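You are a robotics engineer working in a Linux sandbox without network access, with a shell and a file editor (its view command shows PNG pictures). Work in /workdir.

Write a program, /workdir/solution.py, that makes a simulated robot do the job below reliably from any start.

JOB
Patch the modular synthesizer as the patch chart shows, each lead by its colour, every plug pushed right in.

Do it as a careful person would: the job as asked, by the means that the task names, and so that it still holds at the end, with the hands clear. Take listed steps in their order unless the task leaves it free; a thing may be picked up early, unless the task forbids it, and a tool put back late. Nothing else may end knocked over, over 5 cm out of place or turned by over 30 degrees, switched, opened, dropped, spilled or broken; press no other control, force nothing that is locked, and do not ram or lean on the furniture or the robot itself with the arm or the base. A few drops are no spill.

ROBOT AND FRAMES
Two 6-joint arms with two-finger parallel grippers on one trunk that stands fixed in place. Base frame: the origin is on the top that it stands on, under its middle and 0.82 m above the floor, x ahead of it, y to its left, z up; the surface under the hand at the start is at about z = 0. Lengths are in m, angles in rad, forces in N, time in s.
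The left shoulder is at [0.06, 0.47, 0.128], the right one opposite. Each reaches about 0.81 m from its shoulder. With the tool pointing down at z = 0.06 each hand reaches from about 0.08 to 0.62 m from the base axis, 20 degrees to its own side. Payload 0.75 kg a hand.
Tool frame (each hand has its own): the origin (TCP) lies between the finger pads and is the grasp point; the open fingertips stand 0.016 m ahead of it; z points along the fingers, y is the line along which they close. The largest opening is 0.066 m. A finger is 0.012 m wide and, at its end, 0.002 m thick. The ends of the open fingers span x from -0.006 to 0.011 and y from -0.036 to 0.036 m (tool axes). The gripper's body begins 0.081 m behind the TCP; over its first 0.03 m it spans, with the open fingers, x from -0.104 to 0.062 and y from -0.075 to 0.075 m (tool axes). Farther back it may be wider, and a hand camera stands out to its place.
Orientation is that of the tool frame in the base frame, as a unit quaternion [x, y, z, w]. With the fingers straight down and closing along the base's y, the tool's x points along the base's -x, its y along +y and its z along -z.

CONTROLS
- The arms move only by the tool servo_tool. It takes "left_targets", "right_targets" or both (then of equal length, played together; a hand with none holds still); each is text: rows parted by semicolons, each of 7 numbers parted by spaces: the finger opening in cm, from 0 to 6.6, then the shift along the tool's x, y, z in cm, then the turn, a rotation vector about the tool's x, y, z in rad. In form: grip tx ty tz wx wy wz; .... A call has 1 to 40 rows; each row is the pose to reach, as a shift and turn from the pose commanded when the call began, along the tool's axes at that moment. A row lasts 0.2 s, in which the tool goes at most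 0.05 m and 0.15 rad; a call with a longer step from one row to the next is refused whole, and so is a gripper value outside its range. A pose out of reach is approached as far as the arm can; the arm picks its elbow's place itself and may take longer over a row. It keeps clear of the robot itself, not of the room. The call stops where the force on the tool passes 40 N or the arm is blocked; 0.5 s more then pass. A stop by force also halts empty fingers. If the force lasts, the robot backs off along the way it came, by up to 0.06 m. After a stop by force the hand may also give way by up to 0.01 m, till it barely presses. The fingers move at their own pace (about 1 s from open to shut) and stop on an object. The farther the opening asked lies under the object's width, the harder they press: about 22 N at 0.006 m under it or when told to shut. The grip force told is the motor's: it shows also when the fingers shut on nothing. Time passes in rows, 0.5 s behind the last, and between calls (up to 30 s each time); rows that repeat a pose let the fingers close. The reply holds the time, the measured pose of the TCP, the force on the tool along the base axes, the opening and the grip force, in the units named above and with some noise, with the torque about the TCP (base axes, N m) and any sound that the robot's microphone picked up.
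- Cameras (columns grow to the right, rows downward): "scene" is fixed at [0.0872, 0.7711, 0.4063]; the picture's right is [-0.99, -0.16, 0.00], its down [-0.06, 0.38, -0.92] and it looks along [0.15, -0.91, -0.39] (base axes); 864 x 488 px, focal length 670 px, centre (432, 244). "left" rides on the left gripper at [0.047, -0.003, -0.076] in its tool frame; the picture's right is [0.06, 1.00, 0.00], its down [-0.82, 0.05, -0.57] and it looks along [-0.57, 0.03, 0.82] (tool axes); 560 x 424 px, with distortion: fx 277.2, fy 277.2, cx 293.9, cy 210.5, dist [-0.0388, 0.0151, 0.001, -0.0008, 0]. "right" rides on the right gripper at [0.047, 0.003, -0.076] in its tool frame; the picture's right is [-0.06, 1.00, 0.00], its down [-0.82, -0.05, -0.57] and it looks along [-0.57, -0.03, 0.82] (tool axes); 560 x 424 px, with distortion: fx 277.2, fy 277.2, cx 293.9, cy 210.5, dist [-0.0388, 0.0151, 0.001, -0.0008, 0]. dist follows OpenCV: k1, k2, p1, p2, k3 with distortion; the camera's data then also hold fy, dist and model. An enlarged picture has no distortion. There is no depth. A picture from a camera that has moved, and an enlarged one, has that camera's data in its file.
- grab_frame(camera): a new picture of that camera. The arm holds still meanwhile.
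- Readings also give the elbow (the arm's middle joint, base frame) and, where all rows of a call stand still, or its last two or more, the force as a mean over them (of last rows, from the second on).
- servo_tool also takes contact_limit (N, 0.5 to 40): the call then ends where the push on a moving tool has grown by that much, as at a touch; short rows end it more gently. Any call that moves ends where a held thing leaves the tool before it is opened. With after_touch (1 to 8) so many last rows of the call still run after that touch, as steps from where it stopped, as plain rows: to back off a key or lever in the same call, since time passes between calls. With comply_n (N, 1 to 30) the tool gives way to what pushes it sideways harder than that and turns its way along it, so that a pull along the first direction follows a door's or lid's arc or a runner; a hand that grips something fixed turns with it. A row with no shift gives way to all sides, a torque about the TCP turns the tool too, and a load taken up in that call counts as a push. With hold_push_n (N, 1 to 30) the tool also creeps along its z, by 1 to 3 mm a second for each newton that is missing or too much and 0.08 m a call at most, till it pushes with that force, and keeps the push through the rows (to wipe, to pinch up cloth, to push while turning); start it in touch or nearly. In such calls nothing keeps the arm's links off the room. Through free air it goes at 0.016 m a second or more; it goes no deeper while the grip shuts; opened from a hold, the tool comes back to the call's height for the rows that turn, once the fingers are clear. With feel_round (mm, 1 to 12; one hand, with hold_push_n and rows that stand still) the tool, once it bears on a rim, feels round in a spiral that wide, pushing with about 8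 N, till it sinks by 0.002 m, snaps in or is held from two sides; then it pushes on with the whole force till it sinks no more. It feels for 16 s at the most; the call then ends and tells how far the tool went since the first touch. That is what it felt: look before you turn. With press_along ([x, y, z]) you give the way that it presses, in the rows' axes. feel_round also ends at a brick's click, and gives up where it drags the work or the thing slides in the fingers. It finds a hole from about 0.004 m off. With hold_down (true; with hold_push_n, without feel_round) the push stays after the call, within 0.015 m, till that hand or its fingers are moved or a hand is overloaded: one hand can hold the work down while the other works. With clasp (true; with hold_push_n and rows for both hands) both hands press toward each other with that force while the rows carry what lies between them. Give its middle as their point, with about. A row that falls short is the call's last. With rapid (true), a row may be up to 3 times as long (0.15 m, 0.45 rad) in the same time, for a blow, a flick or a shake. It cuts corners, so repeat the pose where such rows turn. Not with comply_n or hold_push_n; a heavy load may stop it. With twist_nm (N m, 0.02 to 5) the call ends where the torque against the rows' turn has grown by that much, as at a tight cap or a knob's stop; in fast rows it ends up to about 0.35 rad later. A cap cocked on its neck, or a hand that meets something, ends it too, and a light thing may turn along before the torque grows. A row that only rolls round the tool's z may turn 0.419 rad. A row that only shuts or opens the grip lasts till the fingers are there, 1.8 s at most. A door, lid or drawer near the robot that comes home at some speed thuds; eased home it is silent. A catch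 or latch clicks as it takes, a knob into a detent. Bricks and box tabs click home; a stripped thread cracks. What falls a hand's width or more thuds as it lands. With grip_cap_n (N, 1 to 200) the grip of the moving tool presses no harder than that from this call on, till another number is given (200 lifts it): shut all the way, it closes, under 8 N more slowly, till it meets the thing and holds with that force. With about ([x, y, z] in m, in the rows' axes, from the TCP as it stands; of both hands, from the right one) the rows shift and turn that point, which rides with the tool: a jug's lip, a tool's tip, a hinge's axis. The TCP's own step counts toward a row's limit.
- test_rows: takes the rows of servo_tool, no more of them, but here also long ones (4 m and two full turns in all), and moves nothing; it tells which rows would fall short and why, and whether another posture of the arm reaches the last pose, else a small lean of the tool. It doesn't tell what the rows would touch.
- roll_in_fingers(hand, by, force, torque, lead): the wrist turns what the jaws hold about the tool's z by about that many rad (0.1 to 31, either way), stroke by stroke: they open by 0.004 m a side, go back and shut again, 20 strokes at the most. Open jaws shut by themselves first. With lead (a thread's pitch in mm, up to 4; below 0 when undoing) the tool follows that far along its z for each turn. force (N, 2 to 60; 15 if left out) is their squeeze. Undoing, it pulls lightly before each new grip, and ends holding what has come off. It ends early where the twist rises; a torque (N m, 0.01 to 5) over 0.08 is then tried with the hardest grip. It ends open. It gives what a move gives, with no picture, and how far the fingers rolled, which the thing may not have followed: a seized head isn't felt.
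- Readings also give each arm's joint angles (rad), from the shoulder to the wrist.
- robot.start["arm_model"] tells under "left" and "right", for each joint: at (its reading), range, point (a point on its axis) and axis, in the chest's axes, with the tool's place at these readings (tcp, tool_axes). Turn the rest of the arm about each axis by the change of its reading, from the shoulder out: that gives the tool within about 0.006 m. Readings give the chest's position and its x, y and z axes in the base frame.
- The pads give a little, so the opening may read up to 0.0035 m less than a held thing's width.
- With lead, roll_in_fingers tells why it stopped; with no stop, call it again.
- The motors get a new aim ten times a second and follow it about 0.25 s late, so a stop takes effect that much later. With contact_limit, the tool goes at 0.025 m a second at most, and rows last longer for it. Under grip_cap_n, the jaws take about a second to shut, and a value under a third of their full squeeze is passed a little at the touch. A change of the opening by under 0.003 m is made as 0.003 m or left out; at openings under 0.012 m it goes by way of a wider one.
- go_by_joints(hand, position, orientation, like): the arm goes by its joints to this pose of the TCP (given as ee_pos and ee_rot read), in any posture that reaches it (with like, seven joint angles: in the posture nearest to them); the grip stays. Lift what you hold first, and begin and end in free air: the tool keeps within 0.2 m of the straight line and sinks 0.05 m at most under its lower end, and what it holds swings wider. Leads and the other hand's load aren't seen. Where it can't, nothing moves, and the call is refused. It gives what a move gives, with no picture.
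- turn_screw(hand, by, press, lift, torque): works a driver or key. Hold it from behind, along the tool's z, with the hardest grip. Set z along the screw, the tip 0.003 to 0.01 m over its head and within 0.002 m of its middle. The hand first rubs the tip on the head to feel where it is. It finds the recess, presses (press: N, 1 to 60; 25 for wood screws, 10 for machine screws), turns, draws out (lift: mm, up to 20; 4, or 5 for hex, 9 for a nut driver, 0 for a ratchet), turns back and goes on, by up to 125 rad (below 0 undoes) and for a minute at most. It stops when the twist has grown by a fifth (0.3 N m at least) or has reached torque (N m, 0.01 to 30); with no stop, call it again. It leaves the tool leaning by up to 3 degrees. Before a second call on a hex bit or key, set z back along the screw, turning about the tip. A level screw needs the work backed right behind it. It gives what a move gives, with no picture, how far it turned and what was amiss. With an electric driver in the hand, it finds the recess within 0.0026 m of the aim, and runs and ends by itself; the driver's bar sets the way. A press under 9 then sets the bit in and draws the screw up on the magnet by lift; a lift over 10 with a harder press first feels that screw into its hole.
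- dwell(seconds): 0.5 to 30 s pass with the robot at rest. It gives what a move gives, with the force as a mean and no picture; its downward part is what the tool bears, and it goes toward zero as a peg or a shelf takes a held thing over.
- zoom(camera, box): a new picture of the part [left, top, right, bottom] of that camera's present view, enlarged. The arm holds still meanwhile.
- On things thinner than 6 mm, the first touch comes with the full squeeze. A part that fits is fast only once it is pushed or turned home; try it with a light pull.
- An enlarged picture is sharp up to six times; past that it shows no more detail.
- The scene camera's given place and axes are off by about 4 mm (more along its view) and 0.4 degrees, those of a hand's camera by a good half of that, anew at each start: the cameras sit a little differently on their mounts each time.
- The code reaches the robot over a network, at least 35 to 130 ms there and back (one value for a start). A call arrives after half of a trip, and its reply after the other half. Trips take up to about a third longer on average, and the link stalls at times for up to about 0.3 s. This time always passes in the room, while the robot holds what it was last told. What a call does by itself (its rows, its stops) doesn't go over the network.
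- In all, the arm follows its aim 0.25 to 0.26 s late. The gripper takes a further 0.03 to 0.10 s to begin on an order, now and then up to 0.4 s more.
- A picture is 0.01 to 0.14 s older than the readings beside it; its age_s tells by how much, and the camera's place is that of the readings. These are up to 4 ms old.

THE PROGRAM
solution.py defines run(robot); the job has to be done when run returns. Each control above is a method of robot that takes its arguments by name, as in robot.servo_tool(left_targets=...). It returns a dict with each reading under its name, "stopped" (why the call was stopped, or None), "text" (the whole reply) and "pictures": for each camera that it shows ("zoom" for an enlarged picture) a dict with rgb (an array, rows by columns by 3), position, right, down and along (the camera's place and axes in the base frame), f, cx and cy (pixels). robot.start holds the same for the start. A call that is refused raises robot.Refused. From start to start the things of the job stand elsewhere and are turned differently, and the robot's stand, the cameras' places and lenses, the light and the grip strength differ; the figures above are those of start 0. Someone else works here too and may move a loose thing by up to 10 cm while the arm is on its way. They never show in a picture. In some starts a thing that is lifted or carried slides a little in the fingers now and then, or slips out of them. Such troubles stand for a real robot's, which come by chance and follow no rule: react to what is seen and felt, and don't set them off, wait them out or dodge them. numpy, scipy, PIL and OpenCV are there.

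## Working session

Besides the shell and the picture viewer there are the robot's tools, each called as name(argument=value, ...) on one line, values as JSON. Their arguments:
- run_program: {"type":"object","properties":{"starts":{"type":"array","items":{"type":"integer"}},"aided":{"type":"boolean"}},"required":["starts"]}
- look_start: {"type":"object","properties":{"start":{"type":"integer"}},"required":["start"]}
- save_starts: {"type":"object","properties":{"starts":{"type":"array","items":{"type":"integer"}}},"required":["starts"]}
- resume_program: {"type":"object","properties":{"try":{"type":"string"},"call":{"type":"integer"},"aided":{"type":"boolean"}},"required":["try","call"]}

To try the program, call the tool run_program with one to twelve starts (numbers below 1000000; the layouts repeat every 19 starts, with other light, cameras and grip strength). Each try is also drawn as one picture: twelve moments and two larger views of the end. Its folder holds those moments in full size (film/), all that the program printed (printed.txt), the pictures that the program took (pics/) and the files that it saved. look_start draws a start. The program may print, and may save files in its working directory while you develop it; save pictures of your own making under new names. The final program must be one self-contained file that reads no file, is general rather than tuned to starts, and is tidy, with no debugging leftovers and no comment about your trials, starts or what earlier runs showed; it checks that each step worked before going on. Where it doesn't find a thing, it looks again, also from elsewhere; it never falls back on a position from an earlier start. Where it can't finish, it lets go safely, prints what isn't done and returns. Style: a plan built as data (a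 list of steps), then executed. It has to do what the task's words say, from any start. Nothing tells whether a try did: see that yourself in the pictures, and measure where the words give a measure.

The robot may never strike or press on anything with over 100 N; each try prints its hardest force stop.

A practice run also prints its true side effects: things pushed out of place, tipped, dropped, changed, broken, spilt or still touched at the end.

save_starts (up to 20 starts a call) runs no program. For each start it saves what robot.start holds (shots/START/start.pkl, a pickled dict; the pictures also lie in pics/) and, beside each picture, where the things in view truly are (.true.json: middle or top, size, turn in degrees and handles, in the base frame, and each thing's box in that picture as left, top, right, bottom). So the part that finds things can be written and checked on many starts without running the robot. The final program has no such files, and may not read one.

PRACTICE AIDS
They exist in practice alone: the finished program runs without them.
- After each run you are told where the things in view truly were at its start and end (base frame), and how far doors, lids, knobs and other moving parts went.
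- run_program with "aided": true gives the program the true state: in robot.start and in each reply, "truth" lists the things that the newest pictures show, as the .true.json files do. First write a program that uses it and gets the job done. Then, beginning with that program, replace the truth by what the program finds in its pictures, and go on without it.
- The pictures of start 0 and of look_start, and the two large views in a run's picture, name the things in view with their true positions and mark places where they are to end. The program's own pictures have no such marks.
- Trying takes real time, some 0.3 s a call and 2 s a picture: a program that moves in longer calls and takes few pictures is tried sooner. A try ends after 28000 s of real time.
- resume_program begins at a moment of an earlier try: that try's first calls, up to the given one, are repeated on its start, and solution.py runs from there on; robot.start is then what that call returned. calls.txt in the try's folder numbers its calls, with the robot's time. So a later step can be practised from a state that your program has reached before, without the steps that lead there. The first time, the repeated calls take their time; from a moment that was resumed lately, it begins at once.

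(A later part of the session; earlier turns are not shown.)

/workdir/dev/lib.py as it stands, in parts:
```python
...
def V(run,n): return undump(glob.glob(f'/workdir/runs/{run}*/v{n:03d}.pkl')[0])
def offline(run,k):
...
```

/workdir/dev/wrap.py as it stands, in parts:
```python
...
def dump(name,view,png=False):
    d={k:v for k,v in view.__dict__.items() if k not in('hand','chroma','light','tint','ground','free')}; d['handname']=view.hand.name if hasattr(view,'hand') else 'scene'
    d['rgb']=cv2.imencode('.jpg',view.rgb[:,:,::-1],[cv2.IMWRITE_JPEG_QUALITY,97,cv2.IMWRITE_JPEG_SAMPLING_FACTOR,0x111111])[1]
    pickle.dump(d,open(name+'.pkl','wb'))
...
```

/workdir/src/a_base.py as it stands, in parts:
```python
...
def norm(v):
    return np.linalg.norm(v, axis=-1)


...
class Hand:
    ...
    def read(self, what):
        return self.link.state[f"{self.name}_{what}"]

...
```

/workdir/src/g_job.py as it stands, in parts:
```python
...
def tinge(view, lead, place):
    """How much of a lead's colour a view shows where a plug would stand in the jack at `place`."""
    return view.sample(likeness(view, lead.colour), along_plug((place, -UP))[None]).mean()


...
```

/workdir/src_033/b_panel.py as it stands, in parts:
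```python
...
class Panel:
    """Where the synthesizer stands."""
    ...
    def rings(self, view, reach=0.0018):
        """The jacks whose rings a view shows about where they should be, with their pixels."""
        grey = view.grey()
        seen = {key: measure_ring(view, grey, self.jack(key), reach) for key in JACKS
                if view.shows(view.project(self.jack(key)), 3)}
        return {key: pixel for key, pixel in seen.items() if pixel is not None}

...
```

View /workdir/tmp/m.png

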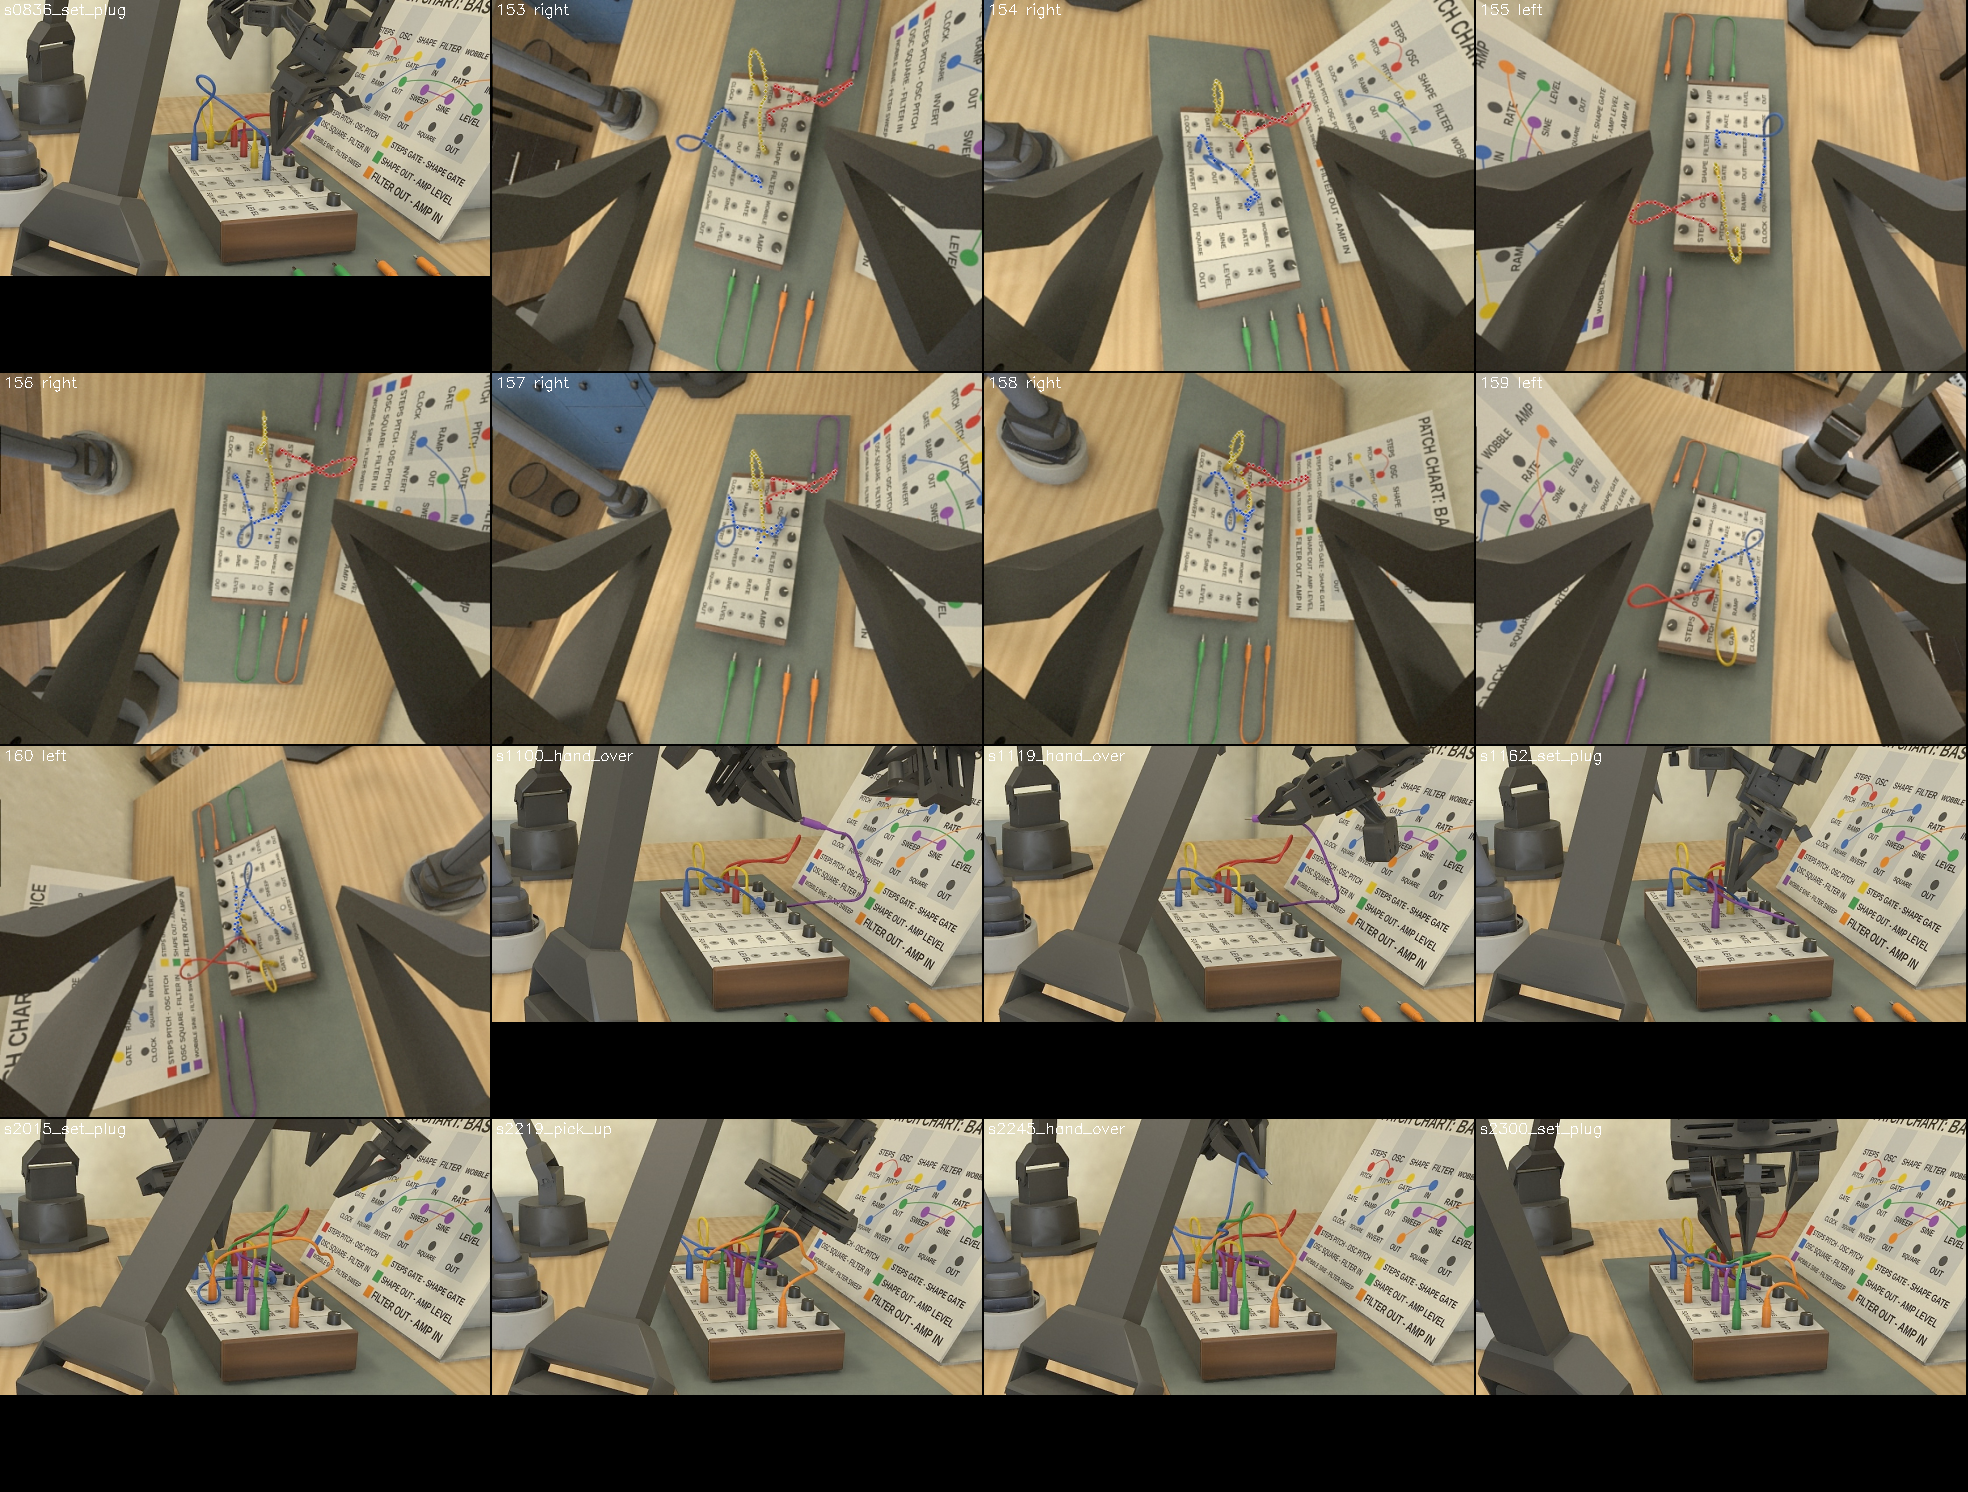

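```bash
cd /workdir && grep -n "def rings" -A32 src/b_panel.py; cat > tmp/t.py <<'EOF'
exec(open('/workdir/dev/lib.py').read())
import re
from multiprocessing import Pool
def one(run):
    name=os.path.basename(run); j=offline(name,0); panel=j.panel; out=[]; seats=[]
    leads={l.name:l for l in j.leads}; done=set()
    for line in open(run+'/log.txt'):
        m=re.search(r'place_panel \(True,\[(.*)\]',line)
        if m: panel=Panel(*[float(x)/1000 for x in m.group(1).split(',')])
        m=re.search(r'trace (\w+) \[(\d+),(\d+),(\d+)\] (\d)',line)
        if m and int(m.group(5))<3:
            vs=[V(name,int(m.group(i))) for i in (2,3,4)]
            c=getattr(vs[0],'cords',{}).get(m.group(1))
            if c is None: continue
            for jack in leads[m.group(1)].jacks:
                if min(norm(c[[0,-1]]-panel.jack(jack)-.0335*UP))<.006:
                    out.append((name,vs[0].n,m.group(1),jack,[jack in panel.rings(v) for v in vs],[round(float(tinge(v,leads[m.group(1)],panel.jack(jack))),2) for v in vs]))
    return out
runs=[r for r in sorted(glob.glob('/workdir/runs/034*')+glob.glob('/workdir/runs/029*'))]
res=sum(Pool(4).map(one,runs),[]); pickle.dump(res,open('tmp/res.pkl','wb'))
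print(len(res))
for r in res:
    if sum(r[4]) or np.median(r[5])<.5: print(r)
EOF
nproc; timeout 570 python3 tmp/t.py
```

```text
132:    def rings(self, view, reach=0.0018):
133-        """The jacks whose rings a view shows about where they should be, with their pixels."""
134-        grey = view.grey()
135-        seen = {key: measure_ring(view, grey, self.jack(key), reach) for key in JACKS
136-                if view.shows(view.project(self.jack(key)), 3)}
137-        return {key: pixel for key, pixel in seen.items() if pixel is not None}
138-
139-    def fix_view(self, view, rings, spread):
140-        return resect(view, np.array([self.jack(k) for k in rings]), np.array(list(rings.values())), spread)
141-
142-
143-def panel_through(keys, places):
144-    """The panel that has these jacks at these places."""
145-    local = np.array([JACKS[key] for key in keys])
146-    a, b = local - local.mean(0), places - places.mean(0)
147-    yaw = np.arctan2(np.cross(a, b)[:, 2].sum(), (a * b).sum())
148-    return Panel(*(places.mean(0) - spin(UP, yaw) @ local.mean(0))[:2], yaw)
149-
150-
151-def spot_panel(view):
152-    """Search a view for the grid of jacks: the panel as this view places it, and the rings' pixels."""
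153-    step = 0.0009
154-    middle = view.on_level(view.size * [0.5, 0.3], PANEL_Z)[0]
155-    places = ring_middles(view, level_map(middle, np.eye(3), (0.22, 0.32), step), step)
156-
157-    def is_basis(a, b):
158-        return (0.037 < norm(a) < 0.061 and 0.58 < norm(b) / norm(a) < 0.85 and unit(a)[1] < -0.7
159-                and unit(b)[0] < -0.7 and abs(unit(a) @ unit(b)) < 0.3)
160-
161-    found = find_grid(places[:, :2], is_basis) if len(places) >= 9 else {}
162-    if len(found) < 9:
163-        return None, {}
164-    places = places[list(found.values())]
2
868
('029_start13', 42, 'red', (0, 0), [True, True, True], [0.96, 1.0, 0.93])
('029_start13', 57, 'red', (0, 0), [True, True, True], [0.93, 0.96, 0.93])
('029_start13', 57, 'red', (1, 0), [True, True, True], [0.94, 0.99, 0.93])
('029_start13', 71, 'red', (0, 0), [False, True, True], [0.91, 0.97, 0.96])
('029_start13', 71, 'red', (1, 0), [True, True, True], [0.9, 0.96, 0.96])
('029_start13', 71, 'yellow', (2, 0), [True, False, True], [0.89, 0.99, 0.96])
('029_start13', 77, 'red', (0, 0), [True, False, False], [0.99, 0.99, 1.01])
('029_start13', 86, 'red', (0, 0), [True, False, True], [0.58, 0.11, 1.01])
('029_start13', 86, 'red', (1, 0), [True, True, False], [0.9, 0.76, 0.97])
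('029_start13', 86, 'yellow', (0, 1), [False, True, True], [0.88, 0.91, 0.96])
('029_start13', 86, 'yellow', (2, 0), [True, True, False], [0.89, 0.94, 1.03])
('029_start13', 89, 'red', (0, 0), [True, True, False], [0.79, 0.91, 1.02])
('029_start13', 89, 'red', (1, 0), [True, False, True], [0.93, 0.65, 0.97])
('029_start13', 89, 'yellow', (0, 1), [True, True, True], [0.9, 0.86, 0.98])
('029_start13', 89, 'yellow', (2, 0), [True, True, True], [0.88, 0.88, 0.94])
('029_start13', 113, 'red', (1, 0), [True, False, False], [0.95, 0.8, 0.7])
('029_start13', 113, 'yellow', (0, 1), [False, True, False], [0.94, 0.97, 0.92])
('029_start13', 113, 'yellow', (2, 0), [True, True, True], [0.94, 0.93, 0.93])
('029_start13', 113, 'blue', (1, 2), [False, True, False], [0.95, 0.83, 0.71])
('029_start13', 131, 'red', (0, 0), [True, True, True], [0.55, 0.78, 1.01])
('029_start13', 131, 'red', (1, 0), [True, True, True], [0.92, 0.93, 0.99])
('029_start13', 131, 'yellow', (0, 1), [True, True, True], [0.89, 0.88, 0.97])
('029_start13', 131, 'blue', (1, 2), [False, True, False], [1.0, 0.92, 0.82])
('029_start13', 134, 'red', (0, 0), [True, True, True], [0.76, 0.97, 0.98])
('029_start13', 134, 'red', (1, 0), [True, True, False], [0.92, 0.98, 0.56])
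('029_start13', 134, 'yellow', (0, 1), [True, True, True], [0.89, 0.98, 0.89])
('029_start13', 134, 'yellow', (2, 0), [False, True, False], [0.86, 0.93, 0.52])
('029_start13', 134, 'blue', (1, 2), [False, True, False], [0.92, 0.83, 0.95])
('029_start13', 148, 'red', (0, 0), [False, True, False], [0.99, 1.03, 1.02])
('029_start13', 148, 'yellow', (0, 1), [True, False, False], [0.96, 0.97, 0.99])
('029_start13', 148, 'yellow', (2, 0), [False, False, True], [0.79, 0.88, 0.95])
('029_start13', 148, 'blue', (1, 2), [True, False, False], [0.82, 0.85, 0.86])
('029_start13', 148, 'blue', (3, 0), [False, True, False], [0.56, 0.84, 0.79])
('029_start13', 158, 'red', (0, 0), [True, False, True], [0.94, 0.99, 0.64])
('029_start13', 158, 'yellow', (0, 1), [True, True, True], [0.94, 0.95, 0.92])
('029_start13', 158, 'yellow', (2, 0), [False, False, True], [0.92, 0.9, 0.47])
('029_start13', 158, 'purple', (3, 1), [True, True, True], [1.01, 0.8, 1.03])
('029_start13', 164, 'red', (0, 0), [True, False, True], [0.72, 0.98, 0.92])
('029_start13', 164, 'red', (1, 0), [True, False, True], [0.96, 0.98, 0.53])
('029_start13', 164, 'yellow', (0, 1), [True, False, True], [0.94, 0.84, 0.91])
('029_start13', 164, 'blue', (1, 2), [False, False, True], [0.92, 0.81, 0.98])
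('029_start13', 164, 'purple', (3, 1), [True, True, True], [1.0, 0.84, 1.0])
('029_start13', 172, 'red', (0, 0), [True, True, True], [0.8, 0.99, 0.71])
('029_start13', 172, 'yellow', (0, 1), [True, True, True], [0.88, 0.95, 0.91])
('029_start13', 172, 'yellow', (2, 0), [False, True, False], [0.88, 0.97, 0.71])
('029_start13', 172, 'blue', (1, 2), [True, False, True], [0.97, 0.79, 0.91])
('029_start13', 172, 'blue', (3, 0), [True, True, True], [0.96, 0.8, 0.94])
('029_start13', 172, 'purple', (3, 1), [True, True, True], [0.96, 0.77, 0.97])
('029_start13', 180, 'red', (0, 0), [True, False, True], [0.81, 0.98, 0.95])
('029_start13', 180, 'yellow', (0, 1), [True, True, True], [0.97, 0.94, 0.93])
('029_start13', 180, 'blue', (1, 2), [True, False, False], [0.96, 0.82, 0.96])
('029_start13', 180, 'blue', (3, 0), [False, False, True], [0.98, 0.84, 0.47])
('029_start13', 194, 'red', (0, 0), [True, True, True], [0.75, 1.01, 0.9])
('029_start13', 194, 'red', (1, 0), [True, True, True], [0.95, 0.99, 0.89])
('029_start13', 194, 'yellow', (0, 1), [False, True, True], [0.9, 0.99, 0.87])
('029_start13', 194, 'blue', (1, 2), [False, True, True], [0.94, 0.82, 0.95])
('029_start13', 194, 'purple', (3, 1), [False, False, True], [0.96, 0.83, 0.97])
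('029_start13', 194, 'purple', (4, 1), [False, False, True], [0.97, 0.84, 0.96])
('029_start13', 197, 'red', (0, 0), [False, True, False], [0.94, 0.99, 0.86])
('029_start13', 197, 'yellow', (0, 1), [True, True, True], [0.92, 0.93, 0.9])
('029_start13', 197, 'yellow', (2, 0), [False, True, True], [0.9, 0.97, 0.91])
('029_start13', 197, 'blue', (1, 2), [True, True, True], [0.99, 0.84, 0.98])
('029_start13', 197, 'purple', (3, 1), [True, True, True], [1.01, 0.78, 0.9])
('029_start13', 197, 'purple', (4, 1), [True, True, True], [0.98, 0.74, 0.88])
('029_start13', 213, 'red', (0, 0), [True, False, True], [0.95, 0.86, 1.0])
('029_start13', 213, 'yellow', (0, 1), [True, True, True], [0.9, 0.84, 1.02])
('029_start13', 213, 'yellow', (2, 0), [False, True, False], [0.82, 0.43, 0.88])
('029_start13', 213, 'purple', (3, 1), [True, True, False], [1.01, 1.0, 0.83])
('029_start13', 213, 'purple', (4, 1), [True, True, False], [0.99, 1.01, 0.91])
('029_start13', 213, 'orange', (5, 0), [True, True, True], [0.98, 0.97, 0.98])
('029_start13', 229, 'red', (0, 0), [True, True, True], [0.88, 0.75, 1.04])
('029_start13', 229, 'red', (1, 0), [True, True, True], [0.92, 0.94, 1.0])
('029_start13', 229, 'yellow', (0, 1), [True, True, True], [0.88, 0.92, 0.92])
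('029_start13', 229, 'blue', (1, 2), [False, False, True], [0.96, 0.96, 0.76])
('029_start13', 229, 'purple', (3, 1), [False, True, True], [0.97, 0.9, 0.71])
('029_start13', 229, 'purple', (4, 1), [True, True, False], [0.93, 0.88, 0.61])
('029_start13', 229, 'orange', (3, 2), [True, True, True], [0.94, 0.97, 0.92])
('029_start13', 232, 'red', (0, 0), [True, True, False], [0.67, 0.93, 1.02])
('029_start13', 232, 'red', (1, 0), [True, False, False], [0.95, 0.96, 0.71])
('029_start13', 232, 'yellow', (0, 1), [True, False, True], [0.92, 0.93, 0.92])
('029_start13', 232, 'blue', (1, 2), [True, False, True], [0.95, 0.87, 0.78])
('029_start13', 232, 'blue', (3, 0), [True, True, False], [0.19, 0.81, 0.8])
('029_start13', 232, 'purple', (3, 1), [True, True, True], [0.91, 0.74, 0.73])
('029_start13', 232, 'orange', (3, 2), [True, True, False], [1.01, 0.95, 0.99])
('029_start13', 232, 'orange', (5, 0), [True, False, False], [0.96, 0.91, 0.66])
('029_start13', 237, 'red', (0, 0), [True, True, True], [0.98, 0.94, 0.92])
('029_start13', 237, 'red', (1, 0), [False, True, True], [1.0, 0.91, 0.93])
('029_start13', 237, 'yellow', (0, 1), [True, True, True], [0.89, 0.88, 0.91])
('029_start13', 237, 'blue', (1, 2), [True, True, False], [0.87, 0.96, 0.98])
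('029_start13', 237, 'blue', (3, 0), [True, True, False], [0.86, 0.4, 0.93])
('029_start13', 237, 'purple', (3, 1), [False, True, False], [0.83, 0.62, 0.4])
('029_start13', 237, 'purple', (4, 1), [False, True, True], [0.74, 0.93, 0.91])
('029_start13', 237, 'orange', (3, 2), [True, True, True], [0.97, 0.94, 0.97])
('029_start13', 255, 'red', (0, 0), [False, True, True], [0.92, 0.88, 0.97])
('029_start13', 255, 'yellow', (0, 1), [True, True, True], [0.87, 0.85, 0.93])
('029_start13', 255, 'yellow', (2, 0), [True, False, False], [0.71, 0.17, 0.93])
('029_start13', 255, 'blue', (1, 2), [True, True, False], [0.96, 0.97, 0.96])
('029_start13', 255, 'blue', (3, 0), [True, False, True], [0.4, 0.51, 0.93])
('029_start13', 255, 'green', (5, 1), [True, True, True], [0.98, 0.98, 0.84])
('029_start13', 255, 'purple', (3, 1), [True, True, True], [1.0, 0.99, 0.94])
('029_start13', 255, 'purple', (4, 1), [True, True, True], [1.0, 1.01, 0.9])
('029_start13', 255, 'orange', (3, 2), [True, True, False], [0.96, 0.95, 0.98])
('029_start13', 255, 'orange', (5, 0), [True, True, True], [0.8, 0.97, 0.98])
('029_start13', 271, 'red', (0, 0), [True, True, True], [0.89, 1.01, 0.9])
('029_start13', 271, 'yellow', (0, 1), [True, True, True], [0.88, 0.97, 0.92])
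('029_start13', 271, 'yellow', (2, 0), [False, True, False], [0.81, 0.91, 0.91])
('029_start13', 271, 'blue', (1, 2), [False, True, False], [0.97, 0.83, 0.98])
('029_start13', 271, 'blue', (3, 0), [False, False, True], [0.17, 0.77, 0.92])
('029_start13', 271, 'green', (2, 1), [True, False, True], [0.93, 0.78, 0.88])
('029_start13', 271, 'purple', (3, 1), [False, True, False], [0.0, 0.64, 0.93])
('029_start13', 271, 'purple', (4, 1), [True, False, True], [0.99, 0.28, 0.9])
('029_start13', 271, 'orange', (3, 2), [True, True, True], [0.95, 0.96, 1.0])
('029_start13', 271, 'orange', (5, 0), [True, True, True], [0.95, 0.55, 0.48])
('029_start13', 301, 'red', (0, 0), [True, True, True], [0.18, 0.98, 0.97])
('029_start13', 301, 'yellow', (0, 1), [True, True, True], [0.91, 0.96, 0.89])
('029_start13', 301, 'blue', (1, 2), [False, False, True], [0.93, 0.82, 0.96])
('029_start13', 301, 'blue', (3, 0), [True, False, False], [0.91, 0.82, 0.68])
('029_start13', 301, 'green', (2, 1), [True, False, False], [0.87, 0.8, 0.88])
('029_start13', 301, 'green', (5, 1), [True, False, True], [0.81, 0.7, 0.86])
('029_start13', 301, 'purple', (3, 1), [True, False, True], [0.87, 0.72, 0.81])
('029_start13', 301, 'orange', (3, 2), [True, True, True], [1.01, 0.97, 0.96])
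('029_start13', 308, 'red', (0, 0), [True, True, False], [0.94, 0.82, 1.03])
('029_start13', 308, 'red', (1, 0), [False, True, False], [0.98, 0.96, 0.53])
('029_start13', 308, 'yellow', (0, 1), [False, True, True], [0.85, 0.88, 0.91])
('029_start13', 308, 'blue', (1, 2), [True, True, False], [0.89, 0.9, 0.76])
('029_start13', 308, 'green', (2, 1), [False, True, False], [0.75, 0.85, 0.7])
('029_start13', 308, 'purple', (3, 1), [True, False, True], [0.73, 0.02, 0.74])
('029_start13', 308, 'purple', (4, 1), [True, True, True], [0.68, 0.89, 0.64])
('029_start13', 308, 'orange', (3, 2), [False, True, False], [0.95, 0.97, 0.67])
('029_start13', 333, 'red', (0, 0), [False, True, True], [0.71, 0.94, 0.94])
('029_start13', 333, 'red', (1, 0), [True, False, False], [0.95, 0.94, 0.57])
('029_start13', 333, 'yellow', (0, 1), [True, True, True], [0.95, 0.88, 0.86])
('029_start13', 333, 'blue', (1, 2), [True, True, True], [0.89, 0.96, 0.92])
('029_start13', 333, 'green', (2, 1), [False, True, False], [0.78, 0.86, 0.86])
('029_start13', 333, 'purple', (3, 1), [False, True, True], [0.8, 0.0, 0.46])
('029_start13', 333, 'purple', (4, 1), [True, True, True], [0.69, 0.92, 0.47])
('029_start13', 333, 'orange', (3, 2), [True, True, True], [0.97, 0.97, 0.94])
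('029_start13', 333, 'orange', (5, 0), [False, False, True], [0.96, 0.68, 0.97])
('029_start14', 37, 'red', (0, 0), [True, True, True], [1.0, 1.0, 0.98])
('029_start14', 54, 'red', (0, 0), [True, True, True], [0.99, 1.05, 0.95])
('029_start14', 54, 'red', (1, 0), [True, True, True], [0.97, 1.03, 0.97])
('029_start14', 70, 'red', (0, 0), [True, False, False], [0.99, 0.38, 0.91])
('029_start14', 70, 'yellow', (2, 0), [True, True, True], [0.93, 0.82, 0.91])
('029_start14', 86, 'red', (0, 0), [True, True, True], [0.62, 0.98, 0.97])
('029_start14', 86, 'red', (1, 0), [True, True, False], [1.0, 0.97, 0.18])
('029_start14', 86, 'yellow', (0, 1), [False, True, False], [0.96, 0.91, 1.04])
('029_start14', 86, 'yellow', (2, 0), [True, True, True], [0.97, 0.89, 0.96])
('029_start14', 100, 'red', (0, 0), [True, False, True], [1.0, 1.0, 0.25])
('029_start14', 100, 'yellow', (0, 1), [True, True, False], [0.93, 0.98, 1.01])
('029_start14', 100, 'yellow', (2, 0), [False, True, True], [1.01, 0.95, 0.69])
('029_start14', 100, 'blue', (1, 2), [False, False, True], [0.77, 0.86, 0.98])
('029_start14', 114, 'red', (0, 0), [False, True, False], [0.0, 0.94, 1.0])
('029_start14', 114, 'yellow', (0, 1), [False, True, True], [0.98, 0.89, 0.97])
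('029_start14', 114, 'yellow', (2, 0), [True, False, True], [0.94, 0.87, 0.91])
('029_start14', 114, 'blue', (1, 2), [True, True, True], [0.95, 0.93, 0.78])
('029_start14', 130, 'red', (0, 0), [True, False, True], [1.02, 0.0, 0.22])
('029_start14', 130, 'red', (1, 0), [False, True, True], [1.02, 0.0, 0.87])
('029_start14', 130, 'yellow', (0, 1), [True, True, True], [1.01, 0.92, 0.92])
('029_start14', 130, 'blue', (1, 2), [False, False, True], [0.81, 0.65, 0.93])
('029_start14', 130, 'purple', (3, 1), [False, False, True], [0.73, 0.71, 0.9])
('029_start14', 144, 'red', (0, 0), [True, True, True], [0.99, 0.01, 0.98])
('029_start14', 144, 'red', (1, 0), [True, False, False], [1.01, 0.0, 0.66])
('029_start14', 144, 'yellow', (0, 1), [True, False, True], [0.93, 0.96, 0.96])
('029_start14', 144, 'yellow', (2, 0), [False, True, True], [0.29, 0.98, 0.96])
('029_start14', 144, 'blue', (1, 2), [True, True, False], [0.97, 0.95, 0.85])
('029_start14', 144, 'blue', (3, 0), [True, False, False], [0.95, 0.36, 0.82])
('029_start14', 144, 'purple', (3, 1), [True, False, False], [1.05, 0.74, 0.67])
('029_start14', 147, 'red', (0, 0), [True, False, True], [0.48, 0.17, 0.98])
('029_start14', 147, 'yellow', (0, 1), [False, False, True], [0.94, 0.84, 0.98])
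('029_start14', 147, 'yellow', (2, 0), [True, True, True], [0.94, 0.26, 0.93])
('029_start14', 147, 'blue', (1, 2), [False, True, False], [1.0, 0.88, 0.83])
< truncated lines 207-685 >
...034_start17', 58, 'red', (1, 0), [True, False, True], [0.9, 0.97, 0.93])
('034_start17', 61, 'red', (0, 0), [True, True, True], [0.91, 0.98, 1.01])
('034_start17', 61, 'red', (1, 0), [True, False, True], [0.91, 0.97, 0.92])
('034_start17', 75, 'red', (0, 0), [True, True, True], [0.93, 0.84, 0.97])
('034_start17', 75, 'red', (1, 0), [True, True, True], [0.91, 0.83, 0.97])
('034_start17', 75, 'yellow', (2, 0), [True, True, True], [0.87, 0.8, 0.94])
('034_start17', 81, 'red', (0, 0), [False, False, True], [1.0, 0.99, 0.95])
('034_start17', 81, 'red', (1, 0), [True, False, True], [0.93, 0.97, 0.91])
('034_start17', 90, 'red', (0, 0), [True, True, False], [0.75, 1.01, 0.34])
('034_start17', 90, 'red', (1, 0), [True, False, True], [0.92, 1.03, 0.58])
('034_start17', 90, 'yellow', (0, 1), [True, False, True], [0.85, 0.95, 0.86])
('034_start17', 93, 'red', (0, 0), [True, True, True], [0.38, 0.93, 0.48])
('034_start17', 93, 'yellow', (0, 1), [True, True, True], [0.84, 0.84, 0.85])
('034_start17', 93, 'yellow', (2, 0), [True, True, True], [0.84, 0.88, 0.87])
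('034_start17', 113, 'red', (0, 0), [False, True, False], [0.58, 1.0, 0.98])
('034_start17', 113, 'yellow', (0, 1), [True, True, True], [0.87, 0.94, 0.93])
('034_start17', 113, 'blue', (1, 2), [True, False, False], [0.9, 0.91, 0.6])
('034_start17', 134, 'red', (0, 0), [True, False, True], [0.92, 0.4, 0.74])
('034_start17', 134, 'red', (1, 0), [True, True, True], [0.58, 0.91, 0.86])
('034_start17', 134, 'yellow', (0, 1), [False, True, True], [0.94, 0.29, 0.86])
('034_start17', 134, 'yellow', (2, 0), [False, True, True], [0.13, 0.85, 0.86])
('034_start17', 134, 'blue', (1, 2), [True, True, True], [0.94, 0.86, 0.91])
('034_start17', 134, 'blue', (3, 0), [True, True, True], [0.91, 0.87, 0.94])
('034_start17', 137, 'red', (0, 0), [True, True, False], [0.17, 1.03, 0.31])
('034_start17', 137, 'yellow', (0, 1), [True, True, True], [0.83, 0.94, 0.54])
('034_start17', 137, 'yellow', (2, 0), [False, True, False], [0.84, 0.86, 0.8])
('034_start17', 137, 'blue', (1, 2), [True, True, True], [0.89, 0.77, 0.87])
('034_start17', 137, 'blue', (3, 0), [True, False, True], [0.88, 0.77, 0.9])
('034_start17', 156, 'yellow', (0, 1), [True, True, False], [0.92, 0.91, 0.85])
('034_start17', 156, 'blue', (1, 2), [False, False, True], [0.79, 0.85, 0.89])
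('034_start17', 156, 'blue', (3, 0), [False, False, True], [0.69, 0.72, 0.84])
('034_start17', 156, 'purple', (3, 1), [False, False, True], [0.5, 0.74, 0.88])
('034_start17', 172, 'red', (0, 0), [True, False, True], [0.35, 0.43, 1.05])
('034_start17', 172, 'red', (1, 0), [True, True, True], [0.92, 0.92, 1.01])
('034_start17', 172, 'yellow', (0, 1), [True, True, True], [0.87, 0.85, 0.97])
('034_start17', 172, 'yellow', (2, 0), [True, True, True], [0.83, 0.85, 0.87])
('034_start17', 172, 'blue', (1, 2), [True, True, True], [0.91, 0.81, 0.74])
('034_start17', 172, 'purple', (3, 1), [True, True, False], [0.87, 0.87, 0.55])
('034_start17', 175, 'red', (0, 0), [False, True, False], [0.54, 0.51, 0.95])
('034_start17', 175, 'red', (1, 0), [True, True, True], [0.9, 0.9, 0.98])
('034_start17', 175, 'yellow', (0, 1), [True, True, False], [0.88, 0.86, 0.93])
('034_start17', 175, 'yellow', (2, 0), [True, True, True], [0.88, 0.85, 0.94])
('034_start17', 175, 'blue', (1, 2), [True, True, True], [0.86, 0.91, 0.93])
('034_start17', 175, 'blue', (3, 0), [True, True, True], [0.87, 0.9, 0.2])
('034_start17', 175, 'purple', (3, 1), [True, True, False], [0.9, 0.92, 0.79])
('034_start17', 191, 'red', (0, 0), [False, False, True], [0.46, 0.9, 0.3])
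('034_start17', 191, 'yellow', (0, 1), [True, True, True], [0.57, 0.89, 0.91])
('034_start17', 191, 'blue', (1, 2), [True, False, True], [0.9, 0.86, 0.91])
('034_start17', 191, 'blue', (3, 0), [True, False, False], [0.93, 0.78, 0.86])
('034_start17', 191, 'orange', (5, 0), [True, False, True], [0.9, 0.93, 0.98])
('034_start17', 209, 'red', (0, 0), [True, True, True], [0.93, 0.96, 0.39])
('034_start17', 209, 'red', (1, 0), [True, False, True], [0.98, 0.97, 0.9])
('034_start17', 209, 'yellow', (0, 1), [False, True, True], [0.95, 0.9, 0.55])
('034_start17', 209, 'blue', (1, 2), [True, False, False], [0.89, 0.83, 0.91])
('034_start17', 209, 'blue', (3, 0), [True, False, True], [0.3, 0.79, 0.95])
('034_start17', 209, 'purple', (3, 1), [True, True, True], [0.64, 0.72, 0.19])
('034_start17', 209, 'purple', (4, 1), [True, True, False], [0.54, 0.56, 0.86])
('034_start17', 209, 'orange', (3, 2), [False, True, True], [0.95, 0.91, 0.92])
('034_start17', 212, 'red', (0, 0), [False, False, True], [0.47, 1.01, 0.29])
('034_start17', 212, 'yellow', (0, 1), [False, True, True], [0.9, 0.88, 0.56])
('034_start17', 212, 'blue', (1, 2), [True, False, True], [0.91, 0.75, 0.87])
('034_start17', 212, 'blue', (3, 0), [False, False, True], [0.15, 0.7, 0.42])
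('034_start17', 212, 'purple', (3, 1), [False, True, True], [0.91, 0.49, 0.91])
('034_start17', 212, 'orange', (3, 2), [True, True, True], [0.99, 0.9, 0.88])
('034_start17', 222, 'red', (0, 0), [True, False, False], [0.98, 0.99, 0.93])
('034_start17', 222, 'yellow', (0, 1), [True, True, True], [0.96, 0.98, 0.91])
('034_start17', 222, 'blue', (1, 2), [True, False, False], [0.77, 0.79, 0.85])
('034_start17', 222, 'purple', (3, 1), [False, False, True], [0.64, 0.69, 0.81])
('034_start17', 222, 'purple', (4, 1), [False, False, False], [0.38, 0.51, 0.27])
('034_start17', 222, 'orange', (3, 2), [True, False, True], [0.88, 0.7, 0.94])
('034_start17', 222, 'orange', (5, 0), [False, True, False], [0.72, 0.55, 0.3])
('034_start17', 233, 'red', (0, 0), [False, False, True], [0.6, 0.02, 0.3])
('034_start17', 233, 'red', (1, 0), [False, False, True], [0.78, 0.06, 0.94])
('034_start17', 233, 'yellow', (0, 1), [True, False, False], [0.58, 0.6, 0.9])
('034_start17', 233, 'blue', (1, 2), [True, True, True], [0.87, 0.84, 0.92])
('034_start17', 233, 'green', (5, 1), [True, True, False], [0.91, 0.38, 0.74])
('034_start17', 233, 'purple', (3, 1), [False, True, False], [0.93, 0.89, 0.85])
('034_start17', 233, 'orange', (3, 2), [True, False, True], [0.9, 0.54, 0.97])
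('034_start17', 233, 'orange', (5, 0), [True, True, True], [0.94, 0.94, 0.97])
('034_start17', 249, 'red', (0, 0), [True, False, False], [0.35, 0.96, 0.2])
('034_start17', 249, 'yellow', (0, 1), [True, True, False], [0.89, 0.95, 0.89])
('034_start17', 249, 'yellow', (2, 0), [False, True, False], [0.87, 0.89, 0.89])
('034_start17', 249, 'blue', (1, 2), [True, False, True], [0.94, 0.81, 0.92])
('034_start17', 249, 'green', (2, 1), [True, False, True], [0.86, 0.72, 0.8])
('034_start17', 249, 'green', (5, 1), [True, False, True], [0.8, 0.91, 0.78])
('034_start17', 249, 'purple', (3, 1), [True, False, True], [0.89, 0.29, 0.35])
('034_start17', 249, 'orange', (3, 2), [True, True, False], [0.88, 0.91, 0.94])
('034_start18', 44, 'red', (0, 0), [True, False, True], [0.96, 0.96, 0.98])
('034_start18', 68, 'red', (0, 0), [True, True, True], [0.94, 0.91, 0.95])
('034_start18', 68, 'red', (1, 0), [True, True, True], [0.91, 0.91, 0.92])
('034_start18', 87, 'red', (0, 0), [True, False, True], [0.91, 0.92, 0.94])
('034_start18', 87, 'yellow', (2, 0), [True, True, True], [0.88, 0.84, 0.92])
('034_start18', 97, 'red', (0, 0), [True, False, False], [0.93, 0.01, 0.97])
('034_start18', 97, 'red', (1, 0), [True, False, False], [0.95, 0.61, 0.98])
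('034_start18', 102, 'red', (0, 0), [True, True, False], [0.94, 0.9, 0.48])
('034_start18', 102, 'red', (1, 0), [False, True, True], [0.93, 0.89, 0.26])
('034_start18', 102, 'yellow', (0, 1), [True, False, True], [0.88, 0.95, 0.9])
('034_start18', 102, 'yellow', (2, 0), [True, False, True], [0.88, 0.9, 0.9])
('034_start18', 107, 'red', (0, 0), [True, False, False], [0.57, 0.97, 0.51])
('034_start18', 107, 'red', (1, 0), [True, True, True], [0.94, 0.94, 0.45])
('034_start18', 107, 'yellow', (0, 1), [True, True, True], [0.88, 0.95, 0.85])
('034_start18', 110, 'red', (0, 0), [True, True, False], [0.52, 0.94, 0.99])
('034_start18', 110, 'red', (1, 0), [False, True, False], [0.93, 0.98, 0.87])
('034_start18', 110, 'yellow', (0, 1), [True, False, True], [0.87, 0.97, 0.89])
('034_start18', 110, 'yellow', (2, 0), [True, True, True], [0.88, 0.93, 0.88])
('034_start18', 126, 'red', (0, 0), [True, True, True], [0.98, 0.95, 0.96])
('034_start18', 126, 'yellow', (0, 1), [True, False, False], [0.9, 0.91, 0.29])
('034_start18', 126, 'blue', (1, 2), [False, True, False], [0.91, 0.83, 0.31])
('034_start18', 145, 'red', (0, 0), [True, False, False], [0.35, 1.04, 0.46])
('034_start18', 145, 'red', (1, 0), [True, False, True], [0.91, 0.99, 0.91])
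('034_start18', 145, 'yellow', (0, 1), [True, True, True], [0.87, 0.79, 0.86])
('034_start18', 145, 'yellow', (2, 0), [True, True, True], [0.87, 0.91, 0.87])
('034_start18', 145, 'blue', (1, 2), [True, False, True], [0.9, 0.87, 0.93])
('034_start18', 148, 'red', (0, 0), [False, True, False], [0.93, 0.61, 0.4])
('034_start18', 148, 'red', (1, 0), [True, False, True], [0.92, 0.92, 0.93])
('034_start18', 148, 'yellow', (0, 1), [False, True, True], [0.94, 0.52, 0.53])
('034_start18', 148, 'yellow', (2, 0), [True, True, True], [0.64, 0.87, 0.89])
('034_start18', 148, 'blue', (1, 2), [False, True, True], [0.96, 0.94, 0.92])
('034_start18', 148, 'blue', (3, 0), [True, True, True], [0.93, 0.94, 0.87])
('034_start18', 164, 'red', (0, 0), [False, False, True], [0.98, 0.85, 0.94])
('034_start18', 164, 'red', (1, 0), [False, False, False], [0.99, 0.0, 0.47])
('034_start18', 164, 'yellow', (0, 1), [True, False, True], [0.85, 0.93, 0.46])
('034_start18', 164, 'yellow', (2, 0), [False, False, True], [0.75, 0.13, 0.2])
('034_start18', 179, 'red', (0, 0), [True, True, False], [0.99, 0.37, 0.05])
('034_start18', 179, 'yellow', (0, 1), [True, False, True], [0.93, 0.79, 0.48])
('034_start18', 179, 'yellow', (2, 0), [True, True, True], [0.91, 0.89, 0.77])
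('034_start18', 179, 'blue', (1, 2), [False, True, True], [0.88, 0.9, 0.87])
('034_start18', 179, 'purple', (3, 1), [False, True, False], [0.91, 0.9, 0.94])
('034_start18', 179, 'purple', (4, 1), [False, True, False], [0.89, 0.86, 0.9])
('034_start18', 182, 'red', (0, 0), [True, False, False], [0.46, 0.62, 1.01])
('034_start18', 182, 'red', (1, 0), [True, True, False], [0.93, 0.94, 0.93])
('034_start18', 182, 'yellow', (0, 1), [True, True, True], [0.57, 0.53, 0.88])
('034_start18', 182, 'yellow', (2, 0), [True, True, True], [0.88, 0.89, 0.86])
('034_start18', 182, 'blue', (1, 2), [True, True, False], [0.94, 0.89, 0.92])
('034_start18', 182, 'purple', (3, 1), [True, True, True], [0.91, 0.92, 0.87])
('034_start18', 198, 'red', (0, 0), [True, False, False], [0.0, 0.01, 0.3])
('034_start18', 198, 'red', (1, 0), [False, True, True], [0.12, 0.35, 0.61])
('034_start18', 198, 'yellow', (0, 1), [True, True, True], [0.87, 0.65, 0.25])
('034_start18', 198, 'yellow', (2, 0), [True, False, True], [0.34, 0.84, 0.87])
('034_start18', 198, 'blue', (1, 2), [False, True, True], [0.92, 0.91, 0.86])
('034_start18', 198, 'blue', (3, 0), [True, False, False], [0.78, 0.95, 0.81])
('034_start18', 198, 'purple', (3, 1), [True, False, False], [0.96, 0.89, 0.94])
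('034_start18', 198, 'orange', (5, 0), [True, True, True], [0.92, 0.91, 0.92])
('034_start18', 214, 'red', (0, 0), [True, False, False], [0.46, 0.95, 0.0])
('034_start18', 214, 'red', (1, 0), [False, False, True], [0.92, 0.9, 0.88])
('034_start18', 214, 'yellow', (0, 1), [True, True, True], [0.48, 0.93, 0.42])
('034_start18', 214, 'yellow', (2, 0), [True, True, True], [0.86, 0.87, 0.88])
('034_start18', 214, 'blue', (1, 2), [False, True, True], [0.93, 0.91, 0.85])
('034_start18', 214, 'purple', (3, 1), [False, True, False], [0.16, 0.85, 0.7])
('034_start18', 214, 'purple', (4, 1), [True, False, False], [0.92, 0.56, 0.84])
('034_start18', 214, 'orange', (3, 2), [True, False, True], [0.95, 0.9, 0.93])
('034_start18', 214, 'orange', (5, 0), [True, False, True], [0.89, 0.88, 0.93])
('034_start18', 217, 'red', (0, 0), [False, True, True], [0.0, 0.18, 0.94])
('034_start18', 217, 'red', (1, 0), [True, True, False], [0.93, 0.89, 0.0])
('034_start18', 217, 'yellow', (0, 1), [True, False, True], [0.49, 0.86, 0.95])
('034_start18', 217, 'yellow', (2, 0), [True, True, True], [0.88, 0.85, 0.37])
('034_start18', 217, 'blue', (1, 2), [True, True, False], [0.9, 0.91, 0.95])
('034_start18', 217, 'blue', (3, 0), [True, True, True], [0.86, 0.86, 0.86])
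('034_start18', 217, 'purple', (3, 1), [False, False, True], [0.92, 0.43, 0.82])
('034_start18', 217, 'purple', (4, 1), [True, True, False], [0.84, 0.88, 0.74])
('034_start18', 217, 'orange', (3, 2), [False, True, True], [0.93, 0.91, 0.92])
('034_start18', 217, 'orange', (5, 0), [True, True, True], [0.95, 0.89, 0.91])
('034_start18', 222, 'red', (0, 0), [False, False, True], [0.96, 0.18, 0.46])
('034_start18', 222, 'red', (1, 0), [False, True, False], [0.0, 0.92, 0.61])
('034_start18', 222, 'yellow', (0, 1), [False, False, True], [0.9, 0.87, 0.78])
('034_start18', 222, 'yellow', (2, 0), [True, True, True], [0.92, 0.87, 0.87])
('034_start18', 222, 'blue', (1, 2), [True, True, False], [0.88, 0.89, 0.88])
('034_start18', 222, 'blue', (3, 0), [True, False, False], [0.87, 0.87, 0.28])
('034_start18', 222, 'purple', (3, 1), [True, False, False], [0.92, 0.14, 0.53])
('034_start18', 222, 'purple', (4, 1), [False, True, True], [0.85, 0.93, 0.89])
('034_start18', 222, 'orange', (3, 2), [False, True, True], [0.94, 0.9, 0.89])
('034_start18', 222, 'orange', (5, 0), [True, True, True], [0.93, 0.91, 0.92])
('034_start18', 240, 'red', (0, 0), [False, True, False], [0.62, 0.91, 0.0])
('034_start18', 240, 'yellow', (0, 1), [True, True, True], [0.63, 0.92, 0.78])
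('034_start18', 240, 'yellow', (2, 0), [False, False, False], [0.59, 0.07, 0.0])
('034_start18', 240, 'blue', (1, 2), [False, True, True], [0.9, 0.93, 0.72])
('034_start18', 240, 'green', (5, 1), [True, False, False], [0.92, 0.81, 0.93])
('034_start18', 240, 'purple', (3, 1), [True, True, False], [0.76, 0.84, 0.93])
('034_start18', 240, 'orange', (3, 2), [True, True, False], [0.93, 0.93, 0.73])
('034_start18', 258, 'red', (0, 0), [False, True, True], [0.91, 0.5, 0.34])
('034_start18', 258, 'red', (1, 0), [False, True, True], [0.92, 0.79, 0.91])
('034_start18', 258, 'yellow', (0, 1), [True, True, True], [0.91, 0.61, 0.89])
('034_start18', 258, 'yellow', (2, 0), [False, False, True], [0.03, 0.2, 0.89])
('034_start18', 258, 'blue', (1, 2), [False, False, True], [0.94, 0.89, 0.9])
('034_start18', 258, 'blue', (3, 0), [True, False, False], [0.9, 0.28, 0.83])
('034_start18', 258, 'green', (2, 1), [False, False, True], [0.81, 0.91, 0.88])
('034_start18', 258, 'green', (5, 1), [False, True, True], [0.76, 0.91, 0.87])
('034_start18', 258, 'purple', (3, 1), [False, False, True], [0.56, 0.45, 0.91])
('034_start18', 258, 'purple', (4, 1), [True, False, False], [0.81, 0.0, 0.93])
('034_start18', 258, 'orange', (3, 2), [True, True, False], [0.89, 0.92, 0.98])
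('034_start18', 258, 'orange', (5, 0), [True, True, True], [0.93, 0.92, 0.94])
```

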